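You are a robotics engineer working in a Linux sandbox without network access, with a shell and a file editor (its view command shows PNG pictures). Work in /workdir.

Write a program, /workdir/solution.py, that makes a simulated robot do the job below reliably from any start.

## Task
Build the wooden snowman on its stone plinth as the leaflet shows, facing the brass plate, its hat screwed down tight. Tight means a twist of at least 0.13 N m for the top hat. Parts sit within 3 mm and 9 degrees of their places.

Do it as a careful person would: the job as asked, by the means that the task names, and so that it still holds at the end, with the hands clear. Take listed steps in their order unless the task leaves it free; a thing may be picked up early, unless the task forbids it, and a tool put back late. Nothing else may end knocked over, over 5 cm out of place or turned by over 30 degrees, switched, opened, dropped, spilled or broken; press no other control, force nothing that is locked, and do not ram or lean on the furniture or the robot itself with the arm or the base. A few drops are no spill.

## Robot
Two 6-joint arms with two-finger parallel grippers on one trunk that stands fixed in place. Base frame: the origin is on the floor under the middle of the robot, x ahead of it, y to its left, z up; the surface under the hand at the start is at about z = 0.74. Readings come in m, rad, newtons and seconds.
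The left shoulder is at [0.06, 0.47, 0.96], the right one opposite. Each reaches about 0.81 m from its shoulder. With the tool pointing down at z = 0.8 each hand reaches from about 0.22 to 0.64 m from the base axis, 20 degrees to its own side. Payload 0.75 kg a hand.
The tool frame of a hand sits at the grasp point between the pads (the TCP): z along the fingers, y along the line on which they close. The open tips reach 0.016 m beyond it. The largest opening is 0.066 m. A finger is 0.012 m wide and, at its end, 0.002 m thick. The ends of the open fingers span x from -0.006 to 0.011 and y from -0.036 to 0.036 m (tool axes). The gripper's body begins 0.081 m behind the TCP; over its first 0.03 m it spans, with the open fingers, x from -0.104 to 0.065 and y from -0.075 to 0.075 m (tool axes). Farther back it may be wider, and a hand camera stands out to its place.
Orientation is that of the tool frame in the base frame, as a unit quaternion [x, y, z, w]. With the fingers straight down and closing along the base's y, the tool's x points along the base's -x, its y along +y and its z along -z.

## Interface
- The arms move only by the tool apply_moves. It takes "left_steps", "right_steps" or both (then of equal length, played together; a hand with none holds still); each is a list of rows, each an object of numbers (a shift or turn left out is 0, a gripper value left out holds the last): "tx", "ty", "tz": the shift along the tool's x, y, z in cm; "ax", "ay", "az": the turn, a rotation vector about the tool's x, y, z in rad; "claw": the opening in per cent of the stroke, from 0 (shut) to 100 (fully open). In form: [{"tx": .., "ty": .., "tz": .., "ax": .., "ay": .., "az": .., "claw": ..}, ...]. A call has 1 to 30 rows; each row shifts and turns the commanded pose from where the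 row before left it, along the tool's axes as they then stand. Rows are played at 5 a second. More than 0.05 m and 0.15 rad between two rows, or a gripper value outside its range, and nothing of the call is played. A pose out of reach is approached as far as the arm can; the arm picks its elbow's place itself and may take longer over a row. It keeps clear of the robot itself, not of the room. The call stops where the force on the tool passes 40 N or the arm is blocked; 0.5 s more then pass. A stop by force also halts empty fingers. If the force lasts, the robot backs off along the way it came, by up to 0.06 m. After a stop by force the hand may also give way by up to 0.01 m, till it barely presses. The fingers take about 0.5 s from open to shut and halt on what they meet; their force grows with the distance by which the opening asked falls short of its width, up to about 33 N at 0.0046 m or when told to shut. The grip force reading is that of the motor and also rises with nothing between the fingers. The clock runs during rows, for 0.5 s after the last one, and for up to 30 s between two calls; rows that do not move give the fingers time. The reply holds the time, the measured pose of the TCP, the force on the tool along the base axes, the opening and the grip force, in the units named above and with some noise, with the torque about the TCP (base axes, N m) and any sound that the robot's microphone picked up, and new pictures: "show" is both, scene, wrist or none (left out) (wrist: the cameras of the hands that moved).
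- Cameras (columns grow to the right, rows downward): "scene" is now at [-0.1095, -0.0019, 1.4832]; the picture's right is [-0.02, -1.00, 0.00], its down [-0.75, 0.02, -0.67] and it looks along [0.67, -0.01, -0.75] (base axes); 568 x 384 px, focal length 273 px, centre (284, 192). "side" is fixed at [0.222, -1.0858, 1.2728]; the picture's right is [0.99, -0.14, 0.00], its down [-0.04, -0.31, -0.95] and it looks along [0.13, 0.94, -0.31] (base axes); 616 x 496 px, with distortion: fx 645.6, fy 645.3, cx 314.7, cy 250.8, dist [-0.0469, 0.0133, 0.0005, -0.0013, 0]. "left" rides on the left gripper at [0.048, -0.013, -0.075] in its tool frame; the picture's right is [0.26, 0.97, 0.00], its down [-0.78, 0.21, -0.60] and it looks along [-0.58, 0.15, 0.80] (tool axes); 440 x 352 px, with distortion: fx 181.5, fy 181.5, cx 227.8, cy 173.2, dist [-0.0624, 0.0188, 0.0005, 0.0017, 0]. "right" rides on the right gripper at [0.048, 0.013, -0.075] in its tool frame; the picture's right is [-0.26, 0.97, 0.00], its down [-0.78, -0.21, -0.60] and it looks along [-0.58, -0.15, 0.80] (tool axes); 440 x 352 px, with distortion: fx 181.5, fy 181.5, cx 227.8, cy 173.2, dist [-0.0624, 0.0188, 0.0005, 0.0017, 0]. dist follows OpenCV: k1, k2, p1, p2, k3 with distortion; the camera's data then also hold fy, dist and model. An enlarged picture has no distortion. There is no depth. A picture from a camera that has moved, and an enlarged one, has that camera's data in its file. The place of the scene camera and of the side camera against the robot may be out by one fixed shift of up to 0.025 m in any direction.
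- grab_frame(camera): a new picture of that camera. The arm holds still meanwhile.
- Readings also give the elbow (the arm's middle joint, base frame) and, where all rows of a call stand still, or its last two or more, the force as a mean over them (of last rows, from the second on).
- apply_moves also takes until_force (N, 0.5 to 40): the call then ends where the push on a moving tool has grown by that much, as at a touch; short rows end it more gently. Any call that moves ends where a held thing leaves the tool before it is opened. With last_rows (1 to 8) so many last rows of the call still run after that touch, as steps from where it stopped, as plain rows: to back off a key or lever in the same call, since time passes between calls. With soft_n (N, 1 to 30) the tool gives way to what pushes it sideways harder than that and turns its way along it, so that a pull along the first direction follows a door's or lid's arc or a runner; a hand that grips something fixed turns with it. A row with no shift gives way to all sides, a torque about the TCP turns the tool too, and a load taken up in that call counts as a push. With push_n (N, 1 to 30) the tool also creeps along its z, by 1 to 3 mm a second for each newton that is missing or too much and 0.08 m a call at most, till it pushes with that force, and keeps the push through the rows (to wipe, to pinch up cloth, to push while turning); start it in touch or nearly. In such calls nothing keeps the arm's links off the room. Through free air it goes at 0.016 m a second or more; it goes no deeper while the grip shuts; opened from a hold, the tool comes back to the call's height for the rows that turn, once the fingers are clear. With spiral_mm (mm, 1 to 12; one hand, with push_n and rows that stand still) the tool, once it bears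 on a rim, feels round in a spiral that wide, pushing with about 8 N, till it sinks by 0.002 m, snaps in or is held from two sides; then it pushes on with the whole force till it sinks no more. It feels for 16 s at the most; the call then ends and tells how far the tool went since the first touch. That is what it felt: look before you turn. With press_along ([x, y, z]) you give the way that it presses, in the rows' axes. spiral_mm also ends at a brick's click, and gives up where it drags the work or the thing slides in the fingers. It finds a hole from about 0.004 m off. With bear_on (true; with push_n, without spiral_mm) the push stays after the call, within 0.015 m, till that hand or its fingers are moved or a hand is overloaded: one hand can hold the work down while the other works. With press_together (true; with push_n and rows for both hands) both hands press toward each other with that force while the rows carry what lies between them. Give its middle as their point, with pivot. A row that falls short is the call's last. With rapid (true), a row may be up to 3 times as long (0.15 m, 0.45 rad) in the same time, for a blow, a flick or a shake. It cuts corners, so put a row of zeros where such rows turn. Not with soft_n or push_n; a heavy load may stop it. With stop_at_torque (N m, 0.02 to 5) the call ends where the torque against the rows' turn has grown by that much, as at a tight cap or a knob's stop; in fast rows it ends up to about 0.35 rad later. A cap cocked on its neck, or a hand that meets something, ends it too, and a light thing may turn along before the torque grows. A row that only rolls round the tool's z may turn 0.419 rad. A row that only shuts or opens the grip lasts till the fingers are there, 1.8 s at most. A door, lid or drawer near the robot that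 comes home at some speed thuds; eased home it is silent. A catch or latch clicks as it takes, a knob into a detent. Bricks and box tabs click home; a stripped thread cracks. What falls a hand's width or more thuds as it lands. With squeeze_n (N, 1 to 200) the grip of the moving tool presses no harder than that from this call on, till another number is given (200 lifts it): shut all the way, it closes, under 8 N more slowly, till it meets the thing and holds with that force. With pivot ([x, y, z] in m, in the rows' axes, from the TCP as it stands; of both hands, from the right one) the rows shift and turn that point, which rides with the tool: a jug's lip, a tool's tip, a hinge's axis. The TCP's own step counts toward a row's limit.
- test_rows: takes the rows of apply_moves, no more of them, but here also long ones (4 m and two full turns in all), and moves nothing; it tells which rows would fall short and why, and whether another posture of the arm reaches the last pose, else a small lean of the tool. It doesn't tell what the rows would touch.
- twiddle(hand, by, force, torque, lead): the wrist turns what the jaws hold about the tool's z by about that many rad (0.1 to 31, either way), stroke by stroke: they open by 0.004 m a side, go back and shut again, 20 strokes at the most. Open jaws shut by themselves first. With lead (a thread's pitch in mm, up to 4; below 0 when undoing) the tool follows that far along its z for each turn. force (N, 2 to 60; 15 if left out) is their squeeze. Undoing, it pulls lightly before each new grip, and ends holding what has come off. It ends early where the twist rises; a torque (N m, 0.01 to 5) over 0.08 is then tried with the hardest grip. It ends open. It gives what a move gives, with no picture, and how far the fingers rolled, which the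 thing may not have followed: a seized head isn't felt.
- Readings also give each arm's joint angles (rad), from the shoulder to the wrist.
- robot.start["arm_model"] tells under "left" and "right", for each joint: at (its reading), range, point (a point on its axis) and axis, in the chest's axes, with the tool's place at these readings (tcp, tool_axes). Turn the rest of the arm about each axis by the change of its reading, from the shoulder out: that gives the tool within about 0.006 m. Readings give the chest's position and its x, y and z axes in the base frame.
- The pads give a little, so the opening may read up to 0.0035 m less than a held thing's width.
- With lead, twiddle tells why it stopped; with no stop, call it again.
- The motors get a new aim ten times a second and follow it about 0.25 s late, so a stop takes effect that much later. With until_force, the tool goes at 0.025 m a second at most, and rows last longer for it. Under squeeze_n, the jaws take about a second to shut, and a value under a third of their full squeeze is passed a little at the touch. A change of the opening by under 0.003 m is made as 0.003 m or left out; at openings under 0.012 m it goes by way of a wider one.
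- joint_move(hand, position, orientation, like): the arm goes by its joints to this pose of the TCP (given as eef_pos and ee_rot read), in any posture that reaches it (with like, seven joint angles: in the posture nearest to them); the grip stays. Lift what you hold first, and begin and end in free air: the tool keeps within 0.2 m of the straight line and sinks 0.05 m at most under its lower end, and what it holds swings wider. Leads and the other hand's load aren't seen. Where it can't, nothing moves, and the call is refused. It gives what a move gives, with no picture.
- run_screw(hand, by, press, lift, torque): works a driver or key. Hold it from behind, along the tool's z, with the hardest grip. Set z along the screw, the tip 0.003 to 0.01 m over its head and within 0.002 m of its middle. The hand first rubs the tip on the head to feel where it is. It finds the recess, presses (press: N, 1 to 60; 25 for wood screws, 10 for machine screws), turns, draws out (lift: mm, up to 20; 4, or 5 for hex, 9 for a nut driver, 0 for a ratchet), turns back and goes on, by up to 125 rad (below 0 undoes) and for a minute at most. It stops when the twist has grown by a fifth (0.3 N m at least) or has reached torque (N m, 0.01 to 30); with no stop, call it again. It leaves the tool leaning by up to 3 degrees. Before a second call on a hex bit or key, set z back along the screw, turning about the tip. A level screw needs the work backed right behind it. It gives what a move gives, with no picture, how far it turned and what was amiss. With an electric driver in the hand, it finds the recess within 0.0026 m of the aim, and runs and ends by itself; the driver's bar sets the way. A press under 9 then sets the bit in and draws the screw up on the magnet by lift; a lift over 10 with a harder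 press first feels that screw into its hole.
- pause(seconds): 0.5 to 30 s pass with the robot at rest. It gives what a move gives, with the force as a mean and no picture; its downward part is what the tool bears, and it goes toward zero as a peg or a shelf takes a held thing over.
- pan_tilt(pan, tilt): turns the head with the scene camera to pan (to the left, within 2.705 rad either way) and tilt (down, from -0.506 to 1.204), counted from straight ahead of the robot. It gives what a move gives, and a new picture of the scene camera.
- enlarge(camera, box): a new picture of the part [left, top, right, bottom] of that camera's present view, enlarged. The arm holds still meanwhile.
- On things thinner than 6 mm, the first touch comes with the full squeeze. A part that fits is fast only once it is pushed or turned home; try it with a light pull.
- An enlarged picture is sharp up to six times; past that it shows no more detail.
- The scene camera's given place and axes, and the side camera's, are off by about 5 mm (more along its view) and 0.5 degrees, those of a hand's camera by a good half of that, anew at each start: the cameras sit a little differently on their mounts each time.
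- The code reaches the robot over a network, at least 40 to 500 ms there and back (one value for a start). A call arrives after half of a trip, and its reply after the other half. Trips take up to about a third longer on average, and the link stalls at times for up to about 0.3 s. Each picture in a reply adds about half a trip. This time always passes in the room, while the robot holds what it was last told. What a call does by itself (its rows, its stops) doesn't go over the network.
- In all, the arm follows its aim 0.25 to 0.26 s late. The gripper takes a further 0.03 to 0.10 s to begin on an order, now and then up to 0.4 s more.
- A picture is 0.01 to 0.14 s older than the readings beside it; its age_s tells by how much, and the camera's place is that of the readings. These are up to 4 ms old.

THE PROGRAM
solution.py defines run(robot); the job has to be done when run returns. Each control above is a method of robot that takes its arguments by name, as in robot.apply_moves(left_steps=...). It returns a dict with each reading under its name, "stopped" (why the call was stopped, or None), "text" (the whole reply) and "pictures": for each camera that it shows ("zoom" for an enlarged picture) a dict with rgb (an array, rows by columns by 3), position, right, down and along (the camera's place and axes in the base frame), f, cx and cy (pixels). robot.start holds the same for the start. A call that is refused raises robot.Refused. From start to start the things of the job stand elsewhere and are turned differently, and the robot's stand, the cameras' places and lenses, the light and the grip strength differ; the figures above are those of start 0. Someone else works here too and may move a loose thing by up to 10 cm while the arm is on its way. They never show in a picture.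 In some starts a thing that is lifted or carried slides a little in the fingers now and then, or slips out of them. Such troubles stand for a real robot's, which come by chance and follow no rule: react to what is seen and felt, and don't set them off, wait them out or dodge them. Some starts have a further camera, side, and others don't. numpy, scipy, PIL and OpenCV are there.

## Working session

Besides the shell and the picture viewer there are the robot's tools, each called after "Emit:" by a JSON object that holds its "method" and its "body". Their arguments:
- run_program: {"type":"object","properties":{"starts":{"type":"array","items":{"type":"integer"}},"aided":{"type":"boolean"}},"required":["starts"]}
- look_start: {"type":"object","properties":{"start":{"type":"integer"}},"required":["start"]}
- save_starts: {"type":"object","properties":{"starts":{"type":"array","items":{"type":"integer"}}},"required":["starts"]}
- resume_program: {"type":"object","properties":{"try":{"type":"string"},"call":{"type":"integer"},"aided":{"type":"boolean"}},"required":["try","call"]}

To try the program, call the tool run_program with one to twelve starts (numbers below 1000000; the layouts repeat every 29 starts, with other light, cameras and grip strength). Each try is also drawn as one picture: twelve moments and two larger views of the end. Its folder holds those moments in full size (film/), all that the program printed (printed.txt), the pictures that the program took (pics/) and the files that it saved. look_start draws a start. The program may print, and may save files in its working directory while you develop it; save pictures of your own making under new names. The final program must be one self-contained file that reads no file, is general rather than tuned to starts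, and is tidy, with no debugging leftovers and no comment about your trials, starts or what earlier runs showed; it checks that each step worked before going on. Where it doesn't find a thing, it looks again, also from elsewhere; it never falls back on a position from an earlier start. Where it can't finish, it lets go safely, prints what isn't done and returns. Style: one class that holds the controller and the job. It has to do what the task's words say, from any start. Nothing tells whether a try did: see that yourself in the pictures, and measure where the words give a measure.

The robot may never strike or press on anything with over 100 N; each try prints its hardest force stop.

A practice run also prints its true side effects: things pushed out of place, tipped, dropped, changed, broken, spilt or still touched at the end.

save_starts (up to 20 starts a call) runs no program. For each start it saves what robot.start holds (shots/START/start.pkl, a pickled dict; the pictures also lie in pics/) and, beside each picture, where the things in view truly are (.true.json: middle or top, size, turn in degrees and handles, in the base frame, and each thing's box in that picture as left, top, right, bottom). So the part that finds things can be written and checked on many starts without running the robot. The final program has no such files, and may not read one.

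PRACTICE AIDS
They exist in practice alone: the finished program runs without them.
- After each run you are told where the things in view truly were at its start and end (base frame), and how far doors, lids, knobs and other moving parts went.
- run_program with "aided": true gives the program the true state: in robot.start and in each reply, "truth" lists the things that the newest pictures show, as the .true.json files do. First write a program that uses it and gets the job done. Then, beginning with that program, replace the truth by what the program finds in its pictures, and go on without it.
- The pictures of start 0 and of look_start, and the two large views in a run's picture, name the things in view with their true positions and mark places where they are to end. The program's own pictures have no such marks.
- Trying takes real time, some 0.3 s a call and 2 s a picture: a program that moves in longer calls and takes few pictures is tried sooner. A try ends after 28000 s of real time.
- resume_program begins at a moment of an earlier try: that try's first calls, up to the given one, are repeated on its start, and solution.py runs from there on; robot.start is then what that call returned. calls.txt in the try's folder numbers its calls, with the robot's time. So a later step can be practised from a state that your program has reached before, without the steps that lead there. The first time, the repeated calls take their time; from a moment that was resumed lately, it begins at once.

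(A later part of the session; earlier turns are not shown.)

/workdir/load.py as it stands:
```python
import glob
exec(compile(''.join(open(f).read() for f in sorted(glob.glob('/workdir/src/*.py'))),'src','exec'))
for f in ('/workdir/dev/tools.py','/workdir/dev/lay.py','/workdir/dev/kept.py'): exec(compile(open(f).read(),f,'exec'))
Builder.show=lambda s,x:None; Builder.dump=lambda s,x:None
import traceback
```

```bash
cd /workdir && ls && wc -l src/*.py && cat mk.sh && cat t44.py
```

```text
b0.pkl
crop.py
dev
fr.pkl
ident.npy
lg.sh
load.py
m.png
m2.png
mk.sh
mont.py
o1.txt
o2.txt
p1.py
p10.py
p11.py
p12.py
p13.py
p14.py
p15.py
p16.py
p17.py
p18.py
p19.py
p2.py
p3.py
p4.py
p5.py
p6.py
p7.py
p8.py
p9.py
pics
rep.sh
runs
shots
side0.pkl
solution.py
src
src_bak1
src_bak2
src_p11
src_p14
src_p17
start0
t1.py
t10.py
t11.py
t12.py
t13.py
t14.py
t15.py
t16.py
t17.py
t18.py
t19.py
t2.py
t20.py
t21.py
t22.py
t23.py
t24.py
t25.py
t26.py
t27.py
t27b.py
t28.py
t29.py
t3.py
t30.py
t31.py
t32.py
t33.py
t34.py
t35.py
t36.py
t37.py
t38.py
t39.py
t4.py
t40.py
t41.py
t42.py
t43.py
t44.py
t5.py
t6.py
t7.py
t8.py
t9.py
tw.sh
    76 src/a_geom.py
   176 src/b_shapes.py
   161 src/c_parts.py
   328 src/d_fit.py
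    75 src/e_arm.py
    71 src/f_plan.py
   189 src/g_builder.py
   138 src/h_see.py
   115 src/h_tsurvey.py
   197 src/i_plan.py
   264 src/j_hands.py
   189 src/k_job.py
  1979 total
#!/bin/bash
cd /workdir; if [ -z "$1" ]; then cat src/*.py | grep -v '#D$' > solution.py; else cat src/*.py dev/hooks.py dev/$1.py > solution.py; fi; python3 -c "import ast;ast.parse(open('/workdir/solution.py').read())"
exec(open('load.py').read()); exec(open('dev/replay.py').read())
b=offline('043_start40','trouble_c661',11)
for t in b.things.values(): t.skin=skin(t.shape,6*MM); t.stirred=False
t=b.things['hat']; t0=time.time()
print(b.take_costs(t,b.solids(but=t)).min(2)); print(b.choose_mover(t)); b.choose_grip(t); print(time.time()-t0)
# reach map for the hat with the built snowman
for x in np.arange(.5,.75,.04):
    row=[]
    for y in np.arange(-.2,.5,.06):
        t.frame=standing('hat',x,y); row.append(b.take_costs(t,b.solids(but=t)).min())
    print(round(x,2),np.array(row))
for k,v in LIES.items():
    th=[t for t in b.things.values() if t.kind==k][0]
    for w in v:
        f=shift((.3,.25,0))@lying(th,*w); p=carry(f,th.skin); low=p[p[:,2]<TABLE+.0004]
        print(k,w,'contacts x',np.round(np.unique((low[:,0]*1e3).round())-300),'h',(f[2,3]-TABLE)*1e3)
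        out=[]
        for turn in range(0,360,45):
            th.frame=shift((.33,.27,0))@pose(Z*turn*DEG)@lying(th,*w); keep=th.parent,th.bed; th.parent=None; th.bed=0
            out.append(b.take_costs(th,b.solids(but=th)).min())
        print('   take',np.array(out)); th.lost=True
```

```bash
cd /workdir && cat src/c_parts.py src/f_plan.py src/i_plan.py
```

```text
# ---------------------------------------------------------------- the kit
# The plinth's frame has its front, with the brass plate, toward -y. A peg's frame lies at its tip.

TABLE = .74
POST, SOCKET = np.array([0, 14, 0]), np.array([68, -34, 30])
ARM_RISE, NOSE_RISE, DROOP = 30, 10, 3 * DEG
STUD, PITCH, THREAD = 15.5 * MM, 1 * MM, 4.5 * 2 * np.pi


def mirrored(corners):
    return [(-x, z) for x, z in corners[::-1]] + corners


SHAPES = {
    'plinth': shape(
        polyhedron(cuboid((-100, 100), (-65, 65), (0, 30)), 'any', 'any', 2.5),
        polyhedron(np.array(cuboid((-5, 5), (-5, 5), (30, 171)) + cuboid((-3, 3), (-3, 3), (174,))) + POST, 'any'),
        placed(turned([(2.5, 174), (2.5, 188.5)]), at(POST)),
        *[spot(SOCKET * (side, 1, 1), Z, radius, tint)
          for side in (-1, 1) for radius, tint in ((3, 'dark'), (6.3, 'any'))],
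        patch([(-45, -65.5, 6), (45, -65.5, 6), (45, -65.5, 24), (-45, -65.5, 24)], -Y, 'wood', 2)),
    'block': shape(
        polyhedron(cuboid((-65, 65), (-110, 110), (0, 24)), 'wood', 'any', 2.5),
        polyhedron(cuboid((-47, -23), (-92, -72), (24, 58)), 'any'),
        polyhedron(cuboid((-9, 9), (17, 35), (24, 56)), 'any'), placed(turned([(4.5, 56), (4.5, 61)]), at(26 * Y)),
        *[spot((x, y, 24), Z, 3.2, 'dark') for x in (-35, 35) for y in (-25, 80)]),
    'leaflet': shape(polyhedron([(x, y, z) for x in (-210, 210) for y, z in ((-96, 0), (-94, 0), (41, 264))], 'any', None, 4),
                     polyhedron([(x, y, z) for x in (-210, 210) for y, z in ((-93, 0), (96, 0), (43, 262))])),
    'large': shape(ball(29, 26), bore(26), bore(-26)),
    'buttoned': shape(
        ball(24.5, 21.5), bore(21.5), bore(-21.5),
        *[spot(24.3 * bearing(90 * side, ARM_RISE), bearing(90 * side, ARM_RISE), 3.2, 'dark') for side in (-1, 1)],
        *[bead(24.3 * bearing(0, rise), 3.5, 1.7) for rise in (-22, .5, 23)]),
    'head': shape(
        ball(21, 18), bore(18), bore(-18), spot(20.8 * bearing(0, NOSE_RISE), bearing(0, NOSE_RISE), 2.9, 'dark'),
        *[bead(20.9 * bearing(25.3 * side, 27.6), 2.5, 1.3) for side in (-1, 1)]),
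    'scarf': shape(turned([(16.3, -4.5), (18.9, -2.5), (18.9, 2.5), (16.3, 4.5)], 'red'),
                   bore(4.5, 'any'), bore(-4.5, 'any')),
    'hat': shape(turned([(25, 0), (25, 4)], 'dark'), turned([(14.6, 4), (14.95, 10.8)]),
                 turned([(14.95, 10.8), (16, 31.2), (14.9, 32.3)], 'dark'), ribbon(15, 4, 10.8, 'red')),
    'earmuffs': shape(
        arch(mirrored([(12.3, 4), (21, -.2), (25.9, -8)]), mirrored([(12.3, 0), (18.5, -3.2), (22.4, -9.8)]), 10, 'green'),
        *[placed(turned([(11, 21.9), (11, 27.4), (9, 29.5)], 'green'), at((0, 0, -18.1), 90 * side * Y)) for side in (1, -1)],
        bore(4, 'any')),
    'arm': shape(
        turned([(2.2, 0), (2.95, 1), (2.95, 37.2)], 'dark'), turned([(6, 37.2), (6, 42.4)], 'any'), ribbon(6, 37.2, 42.4, 'pale'),
        turned([(4.4, 40.4), (7.05, 47), (7.05, 57.1), (5, 61.75), (1, 64)], 'red'),
        placed(oval(3.05, 5.1, 'red'), at((0, -7.9, 51), 28 * X))),
    'nose': shape(
        turned([(2, 0), (2.7, 1), (2.7, 10)], 'any'),
        turned([(6.1, 10), (6.4, 12), (5.9, 24), (1.6, 42)], 'red')),
    'broom': shape(
        turned([(2.2, 0), (2.9, 1), (2.9, 84.2)], 'dark'), turned([(5.7, 84.2), (5.7, 87.3)], 'any'),
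        turned([(6.45, 87.3), (6.45, 93.9)], 'red'), ribbon(6.45, 87.3, 93.9, 'red'),
        turned([(6.25, 93.9), (10.8, 120.7)], 'any')),
    'tree': shape(
        turned([(2.2, 0), (3, 1), (3, 15)], 'dark'), turned([(6, 15), (6, 23.8)], 'dark'),
        turned([(17, 23.8), (20.8, 26.1), (20.8, 33.4), (12.6, 48.4)], 'green'),
        turned([(13.2, 48.4), (16.2, 50.2), (16.2, 57.3), (9.6, 73)], 'green'),
        turned([(9.3, 73), (11.6, 74.2), (11.6, 81), (.9, 99)], 'green')),
}


ROUND = 24
SPINS = np.array([pose(Z * step * 2 * np.pi / ROUND) for step in range(ROUND)])


def grips(height, width, leans, depth=8, best=15, cost=0.0, spins=range(ROUND), aside=0):
    """Ways to pinch a part's axis at a height, `depth` beyond the TCP, from each side of it.

    A lean tips the tool from along the axis (0) so that its camera looks at the part's lower end."""
    barred = np.where(np.isin(range(ROUND), spins), 0, np.inf)
    return [Record(tools=SPINS @ at((aside, 0, height), -lean * Y) @ at((3, 0, depth), 180 * Y), width=width * MM,
                   lean=lean, point=Z * height * MM, costs=barred + cost + ((lean - best) / 35) ** 2) for lean in leans]


def part(kind, holds, seat, entry, turns=1, home=None, peg=0, host='plinth', drops=(0,)):
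    """A part's grips, its seat on the plinth and how far it runs in there, how many turns about its axis
    look alike, a trimming's home on the block, its peg's length, and from how high it may be let go."""
    return Record(kind=kind, grips=holds, seat=seat, entry=entry * MM, turns=turns, home=home, peg=peg * MM,
                  host=host, drops=np.multiply(drops, MM), snug=peg > 0 or kind == 'hat')


def hole(mouth, depth, host='block'):
    return Record(mouth=mouth, depth=depth * MM, host=host)


def arm_part(side):
    seat = at(POST + 103.5 * Z + 11.5 * bearing(90 * side, ARM_RISE), side * (90 - ARM_RISE) * Y)
    return part('arm', grips(52, 14, range(-10, 71, 10), best=25) + grips(52, 14, (50, 70, 90), 12, 60, 4),
                seat, 13, 1, hole(at((35 * side, -25, 24)), 12), 37, 'buttoned ball')


PARTS = {
    'large ball': part('large', grips(0, 58, range(0, 56, 5), best=30), at(POST + 56 * Z), 158.5, 4,
                       drops=range(0, 60, 8)),
    'buttoned ball': part('buttoned', grips(0, 49, range(-30, 51, 10)), at(POST + 103.5 * Z), 106.5),
    'scarf': part('scarf', grips(0, 37.8, range(-20, 41, 10), 13, best=5), at(POST + 129.5 * Z), 63.5, 4),
    'head': part('head', grips(0, 42, range(-30, 51, 10)), at(POST + 152 * Z), 54.5),
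    'nose': part('nose', grips(20, 12.4, range(-10, 101, 10), 9, best=30) + grips(20, 12.4, (60, 80), 12, 60, 4),
                 at(POST + 152 * Z + 10.8 * bearing(0, NOSE_RISE), (90 - NOSE_RISE) * X), 10, ROUND,
                 hole(at((-35, -92.3, 47.8), 90 * X), 9), 10, 'head'),
    'left arm': arm_part(1),
    'right arm': arm_part(-1),
    'earmuffs': part('earmuffs', grips(-17, 57, range(-20, 61, 10), 9, spins=(6, 18))
                     + grips(-1, 20, range(-10, 61, 10), 11, 30, 1, (0, 12), -18)
                     + grips(-17, 22, range(20, 81, 10), 10, 40, 1.5, (0, 12), -25.5),
                     at(POST + 170 * Z), 18.5, 2, hole(at((0, 26, 61)), 5)),
    'hat': part('hat', grips(20, 30.5, range(-30, 41, 5), 6, best=0, aside=-1) + grips(24, 31, (45, 50, 55, 70, 85), 9, 0, 1),
                at(POST + 174 * Z), 14.5, ROUND, drops=(4.5,)),
    'tree': part('tree', grips(77.5, 23.2, range(-10, 81, 10), best=35) + grips(54, 32.4, range(-10, 81, 10), best=35),
                 at(SOCKET - 15 * Z), 15, ROUND, hole(at((35, 80, 24)), 15), 15, drops=(2,)),
    'broom': part('broom', grips(50, 5.8, range(40, 101, 10), 9, best=55) + grips(50, 5.8, (60, 80), 12, 60, 4)
                  + grips(90.8, 13, (20, 30, 40), best=35, cost=2) + grips(90.8, 13, range(50, 101, 10), best=50, cost=7)
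                  + grips(90.8, 13, range(-90, -49, 10), best=-70, cost=7),
                  at(SOCKET * (-1, 1, 1) - 18 * Z), 18, ROUND, hole(at((-35, 80, 24)), 18), 84, drops=(2,)),
}
UPRIGHT_HOLES = [PARTS[name].home for name in ('left arm', 'right arm', 'tree', 'broom')] + [
    hole(at(SOCKET * (side, 1, 1)), 18, 'plinth') for side in (1, -1)]
STANDS = {'plinth': 2, 'block': 0, 'leaflet': 0, 'large': 26, 'buttoned': 21.5, 'head': 18, 'scarf': 4.5, 'hat': 0}
LIES = {'nose': [(92.4, 0)], 'arm': [(85, 0), (85, 180)], 'broom': [(86.2, 0)], 'tree': [(100.9, 0)],
        'hat': [(108.3, 0)], 'earmuffs': [(93, 90), (93, -90)]}


def standing(kind, x, y, turn=0.0):
    """The pose of a thing that stands upright on the table."""
    return pose(Z * turn, (x, y, TABLE + STANDS[kind] * MM))


def lying(thing, tilt, roll):
    """The pose of a part that lies on the table with its middle over the origin, tilted and rolled by some degrees."""
    frame = pose(Y * tilt * DEG) @ pose(Z * roll * DEG)
    points = carry(frame, thing.skin)
    return shift((*-points.mean(0)[:2], TABLE - points[:, 2].min())) @ frame


# ---------------------------------------------------------------- the hand

PINCH = np.array([3, 0, 8]) * MM
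FINGER = [(16, -.8, 8.9, 0, 2), (-25, -15.1, 17.6, 3.8, 18.5), (-50, -25, 29, 6, 27), (-81, -25, 22, 6, 27)]


def finger_corners(levels):
    return [(x, y, z) for z, back, front, inner, outer in levels for x in (back, front) for y in (inner, outer)]


def both_fingers(piece, width):
    """A finger and its mirror image, so far apart."""
    return shape(*[placed(piece, np.diag([1, side, 1, 1]) @ shift(Y * width / 2)) for side in (1, -1)])


FINGER_TIP = polyhedron(finger_corners(FINGER[:2]), 'dark', spacing=.5)
FINGER_TIP.edges = FINGER_TIP.edges[FINGER_TIP.edges[:, 2] > -23 * MM]
WHOLE_FINGER = shape(*[polyhedron(finger_corners(FINGER[i:i + 2])) for i in range(3)])
PALM = shape(polyhedron(cuboid((-37, 37), (-75, 75), (-135, -81))),
             polyhedron(cuboid((-104, -37), (-35, 35), (-135, -81))),
             polyhedron(cuboid((37, 65), (-26, 26), (-111, -65))),
             polyhedron(cuboid((-40, 40), (-40, 40), (-240, -135))))
FINGER_SKIN, PALM_SKIN = skin(WHOLE_FINGER, 5 * MM), skin(PALM, 15 * MM)


# ---------------------------------------------------------------- choosing grips

HOVER, STANDOFF, WIDEST = 8 * MM, 45 * MM, .066


def wrist_span(side, tools):
    return np.linalg.norm(tools[..., :3, 3] - HAND * tools[..., :3, 2] - shoulder(side), axis=-1)


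def strain(arm, tools):
    """How awkward tool poses are for an arm; infinite where it can't take them.
    Near its full reach, the joints' friction reads as a great force and stops it."""
    joints, span = joints_for(arm.side, tools), wrist_span(arm.side, tools)
    excesses = (span - .5) / .07, (span - arm.reach + .027) / .005, (np.abs(joints[..., 4] - 1.25) - .45) / .4
    return np.where(within(joints, MARGINS) & (span < arm.reach), sum(np.maximum(excess, 0) ** 2 for excess in excesses), np.inf)


def hand_gaps(tool, width, solids):
    """How near the fingers and the rest of a hand come to the solids, and to the table."""
    finger = FINGER_SKIN + Y * width / 2
    fingers, palm = carry(tool, np.vstack([finger, finger * (1, -1, 1)])), carry(tool, PALM_SKIN)
    return (min(gaps(fingers, solids, .02).min(), fingers[:, 2].min() - TABLE + 3 * MM),
            min(gaps(palm, solids, .03).min(), palm[:, 2].min() - TABLE - 8 * MM))


def crowding(tools, width, solids):
    """The cost of a hand's nearness to other things in some poses; infinite where it would touch."""
    worst = 0.0
    for tool in tools:
        fingers, palm = hand_gaps(tool, width, solids)
        if fingers < 1 * MM or palm < 7 * MM:
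            return np.inf
        worst = max(worst, (max(8 * MM - fingers, 0) / (5 * MM)) ** 2 + (max(22 * MM - palm, 0) / (10 * MM)) ** 2)
    return worst


def opening(width):
    return min(width + 14 * MM, WIDEST)


def grip_costs(arm, holds, frame, run, solids, drops=(0,)):
    """For each grip and side of a part that lies at a frame and comes free by the shift `run`: the
    cost of taking or leaving it there, and from how high it would have to be let go."""
    costs, heights = np.full((len(holds), ROUND), np.inf), np.zeros((len(holds), ROUND))
    for row, hold in enumerate(holds):
        seated = frame @ hold.tools
        raised = shift(run) @ seated
        ways = np.array([seated, seated @ shift(-Z * STANDOFF), raised])
        rolls = np.ptp(joints_for(arm.side, ways), axis=0).max(-1)
        reach = np.where(rolls < 1.2, strain(arm, ways).max(0), np.inf)
        for spin in np.flatnonzero(np.isfinite(reach)):
            for drop in drops:
                low = shift(unit(run) * drop) @ seated[spin]
                way = [low, low @ shift(-Z * STANDOFF / 2), low @ shift(-Z * STANDOFF), (low + raised[spin]) / 2]
                cost = reach[spin] + crowding(way, opening(hold.width), solids) + drop / (12 * MM)
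                if cost < costs[row, spin]:
                    costs[row, spin], heights[row, spin] = cost, drop
                elif np.isfinite(cost):
                    break
    return costs, heights


def turnings(costs):
    """Grip costs for each turn of the part about its axis: turns x grips x sides."""
    return np.array([np.roll(costs, -turn, axis=1) for turn in range(ROUND)])


def cheapest(costs):
    return np.unravel_index(np.argmin(costs), np.shape(costs))
    # ------------------------------------------------------------ choosing the way for a part

    def add(self, name):
        """Enters a thing: a trimming at its home on the block, any other as yet to be found."""
        kind, home = (PARTS[name].kind, PARTS[name].home) if name in PARTS else (name, None)
        thing = self.things[name] = body(np.eye(4), name=name, kind=kind, shape=SHAPES[kind], skin=skin(SHAPES[kind], 6 * MM))
        thing.lost, thing.askew, thing.dropped, thing.stirred = home is None, False, False, False
        thing.sake, thing.misses, thing.trim = None, 0, 0.0
        if home:
            thing.frame = home.mouth @ shift(-Z * home.depth)
            thing.parent, thing.bed = self.things[home.host], home.depth
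            thing.sway, thing.spread = SEATED, doubt((2, 2, 2 * (kind == 'earmuffs')), .5)

    def attach(self, thing, parent, sway, bed=0.0):
        """Lets a thing ride on a hand or another thing, or lie on the table, from where it is now.
        `sway` is how it may shift there, and `bed` how deep it sits in its parent."""
        thing.frame = world(thing) if parent is None else inverse(world(parent)) @ world(thing)
        thing.parent, thing.sway, thing.spread, thing.bed, thing.trust = parent, sway, sway / 16, bed, 1

    def lose(self, thing):
        self.attach(thing, None, ON_TABLE)
        thing.lost, thing.dropped, thing.amiss, thing.askew, thing.misses = True, thing.name in PARTS, False, False, 0
        for arm in self.arms:
            if arm.held is thing:
                arm.held = arm.place = None

    def hold(self, arm, thing):
        """Lets a part ride in the fingers. One camera tells a slim part's distance badly, so it is trusted little."""
        self.attach(thing, arm.hand, about(inverse(world(thing)) @ arm.hand.frame, IN_FINGERS))
        arm.held, thing.anchor, thing.trust = thing, thing.frame, .02 if PARTS[thing.name].peg else 1

    def lodge(self, thing, place, free):
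        """Lets a part ride at a place, with those of its deviations from the seat that are free there."""
        self.attach(thing, place.base, IN_HOLE if place.entry else ON_TABLE, place.entry)
        thing.frame = moved(place.seat, twist(place.seat, thing.frame) * free)

    def settle(self, thing, place):
        """Lets a peg sink to the floor of an upright hole, or droop by its play in a slanting one."""
        down, middle = -world(thing)[2, :3], shift(Z * place.entry / 2)
        if down[2] < -.9:
            thing.frame = thing.frame @ shift(-Z * twist(place.seat, thing.frame)[5] / 2)
        else:
            thing.frame = thing.frame @ middle @ pose(unit(np.cross(Z, down)) * DROOP) @ inverse(middle)
            thing.spread = thing.sway = doubt((.4, .4, 3), (.1, .1, 1.5))

    def seat(self, place, height=0.0):
        return (place.seat if place.base is None else world(place.base) @ place.seat) @ shift(Z * height)

    def goal(self, thing):
        """A part's seat on the plinth; `ahead` is the cost that remains after each turn of it there."""
        item = PARTS[thing.name]
        seat = inverse(PARTS[item.host].seat) @ item.seat if item.host in PARTS else item.seat
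        return Record(base=self.things[item.host], seat=seat, entry=item.entry, drops=item.drops, final=True,
                      ahead=np.where(np.arange(ROUND) % (ROUND // item.turns), np.inf, 0))

    def misfit(self, thing):
        """How a part lies against the nearest of its right poses on the plinth, as a twist; and that pose."""
        item = PARTS[thing.name]
        seats = world(self.things['plinth']) @ item.seat @ SPINS[::ROUND // item.turns]
        offs = np.array([twist(seat, world(thing)) for seat in seats])
        turn = np.linalg.norm(offs[:, :3], axis=1).argmin()
        return offs[turn] * (1, 1, item.turns < ROUND, 1, 1, 1), turn * (ROUND // item.turns)

    def entered(self, thing):
        """Whether a part is on its post or in its hole, though maybe not all the way or turned amiss."""
        off = twist(self.seat(self.goal(thing)), world(thing))
        return np.hypot(*off[3:5]) < 4 * MM and -4 * MM < off[5] < PARTS[thing.name].entry - 2 * MM

    def stopovers(self, thing):
        """Places where a part can wait for a new grip: empty holes or its home for a trimming, else free spots on the table."""
        item, solids, places = PARTS[thing.name], self.solids(but=thing), []
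        for hole in UPRIGHT_HOLES * (item.peg > 0) + [item.home] * (thing.kind in ('nose', 'earmuffs')):
            base, entry = self.things[hole.host], min(hole.depth, item.peg or hole.depth)
            if gaps(carry(world(base) @ hole.mouth, [Z * 5 * MM]), solids)[0] > 2 * MM:
                places.append(Record(base=base, seat=hole.mouth @ shift(-Z * entry), entry=entry))
        if thing.kind in STANDS:
            places = [Record(base=None, seat=standing(thing.kind, *spot), entry=0.0) for spot in self.free_spots(thing)]
        return [Record(**vars(place), drops=(min(place.entry, 2 * MM),), final=False, ahead=np.full(ROUND, np.inf)) for place in places]

    def open_table(self, thing):
        """The spots of bare table that have room for a part, and how much."""
        room = gaps(self.bare + Z * 15 * MM, self.solids(but=thing)[len(TRUNK):], .1)
        return self.bare[room > 45 * MM], room[room > 45 * MM]

    def free_spots(self, thing):
        """The roomiest spots of bare table to the left, in the middle and to the right."""
        spots, room = self.open_table(thing)
        return sorted({tuple(spots[np.argmax(room - .3 * np.linalg.norm(spots[:, :2] - middle, axis=1)), :2])
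                       for middle in ((.36, .22), (.3, 0), (.45, 0), (.36, -.22)) if len(spots)})

    def leave_costs(self, arm, holds, place, solids):
        frame = self.seat(place)
        return grip_costs(arm, holds, frame, frame[:3, 2] * (place.entry + HOVER), solids, place.drops)

    def take_costs(self, thing, solids, frame=None):
        frame = world(thing) if frame is None else frame
        run = frame[:3, 2] * (thing.bed + HOVER) if thing.bed else Z * HOVER
        return np.array([grip_costs(arm, PARTS[thing.name].grips, frame, run, solids)[0] for arm in self.arms])

    def later_cost(self, thing, moves):
        """The cost of taking a part when its turn has come, if some things are first moved to other poses."""
        frames = {other.name: world(other) for other in self.known()}
        for name in itertools.takewhile(lambda name: name != thing.name, PARTS):
            frames[name] = frames['plinth'] @ PARTS[name].seat
        frames.update(moves)
        own = frames.pop(thing.name)
        solids = [s for name, frame in frames.items() for s in solids_at(self.things[name].shape, frame)]
        return self.take_costs(thing, TRUNK + solids, own).min()

    def routes(self, thing, detours):
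        """The places where a part can go next, and the cost of bringing it home by each arm, grip and side.
        A part that is moved for the sake of a later grip only goes to a stopover."""
        holds, solids = PARTS[thing.name].grips, self.solids(but=thing)
        places = [self.goal(thing)] + (self.stopovers(thing) if detours else [])
        costs = np.array([[turnings(self.leave_costs(arm, holds, place, solids)[0]) for arm in self.arms] for place in places])

        def remaining():
            ahead = np.array([place.ahead for place in places])
            return (costs + ahead[:, None, :, None, None]).min((0, 2)) + [hold.costs for hold in holds]

        for _ in range(2):
            rest = remaining()
            for cost, place in zip(costs[1:], places[1:]):
                place.ahead = REGRIP + (cost + rest[:, None]).min((0, 2, 3))
        for place in places if thing.sake else ():
            allowed = place.base is not self.things['plinth']
            place.ahead = place.ahead + (self.later_cost(thing.sake, {thing.name: self.seat(place)}) if allowed else np.inf)
        return places, remaining()

    def way_costs(self, thing):
        """The cost of bringing a part to its seat by each arm, grip and side. Notes the places on its way."""
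        taking = self.take_costs(thing, self.solids(but=thing))
        for detours in (bool(thing.sake), True):
            thing.places, rest = self.routes(thing, detours and taking.min() < np.inf)
            if (taking + rest).min() < REGRIP or detours:
                return taking + rest

    def choose_mover(self, thing):
        """What to move now so that a loose part can be taken in its turn: the part itself, which the growing
        snowman would put out of reach, or a tall trimming that stands before it. None if nothing need be moved."""
        later = self.later_cost(thing, {})
        for mover in (thing, self.things['broom'], self.things['tree']) if later > 2 * REGRIP else ():
            if mover is thing or not mover.lost and self.later_cost(thing, {mover.name: np.eye(4)}) < later - REGRIP:
                mover.sake = thing
                if self.way_costs(mover).min() < later + REGRIP:
                    return mover
                mover.sake = None
        return None

    def choose_grip(self, thing):
        """The arm and the grip that bring a part to its seat most easily."""
        holds, costs = PARTS[thing.name].grips, self.way_costs(thing)
        if costs.min() == np.inf:
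            raise Trouble(f'no grip for the {thing.name}')
        which, row, spin = cheapest(costs)
        print('PLAN', thing.name, costs.min(), self.arms[which].name, np.degrees(np.arccos(-holds[row].tools[0, 2, 2])), holds[row].width)  #D
        return self.arms[which], Record(tool=holds[row].tools[spin], width=holds[row].width)

    def direct_cost(self, thing):
        """The cost of mounting a part without setting it down on the way."""
        return (self.take_costs(thing, self.solids(but=thing)) + self.routes(thing, False)[1]).min()

    def choose_place(self, arm):
        """Where the held part goes next, as it now lies in the fingers."""
        thing = arm.held
        hold, solids = Record(tools=SPINS @ inverse(thing.frame), width=arm.width + 1.5 * MM), self.solids(but=thing)
        for _ in range(2):
            costs, drops = np.swapaxes([self.leave_costs(arm, [hold], place, solids) for place in thing.places], 0, 1)[:, :, 0]
            costs += [place.ahead for place in thing.places]
            if costs.min() < np.inf:
                which, turn = cheapest(costs)
                place = thing.places[which]
                print('PLACE', which, turn, costs.min())  #D
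                return Record(base=place.base, seat=place.seat @ SPINS[turn], entry=place.entry,
                              drop=drops[which, turn], final=place.final)
            thing.places = self.routes(thing, True)[0]
        raise Trouble(f'no place for the {thing.name}')

    def choose_stroke(self, hat):
        """The arm, the first grip and the clockwise angle of the best stroke for turning the hat."""
        solids, options = self.solids(but=hat), []
        for arm, hold in itertools.product(self.arms, [hold for hold in PARTS['hat'].grips if -25 < hold.lean < 40]):
            tools = world(hat) @ hold.tools
            costs, joints = strain(arm, tools), joints_for(arm.side, tools)
            costs += [crowding([tool, tool @ shift(-Z * STANDOFF)], opening(hold.width), solids) if cost < np.inf else 0
                      for tool, cost in zip(tools, costs)]
            for first, count in itertools.product(range(ROUND), range(3, 22)):
                spins = first - np.arange(count + 1)
                if np.abs(np.diff(joints[spins], axis=0)).max() < .6:
                    cost = costs[spins].max() + 4 * hold.costs[0] + 12 / count
                    options.append((cost, arm, Record(tool=hold.tools[first], width=hold.width), count * 2 * np.pi / ROUND))
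        cost, *stroke = min(options, key=lambda option: option[0], default=[np.inf])
        if cost == np.inf:
            raise Trouble('no hand can turn the hat')
        print('STROKE', cost, stroke[0].name, np.degrees(np.arccos(-stroke[1].tool[2, 2])), stroke[2])  #D
        return stroke
```

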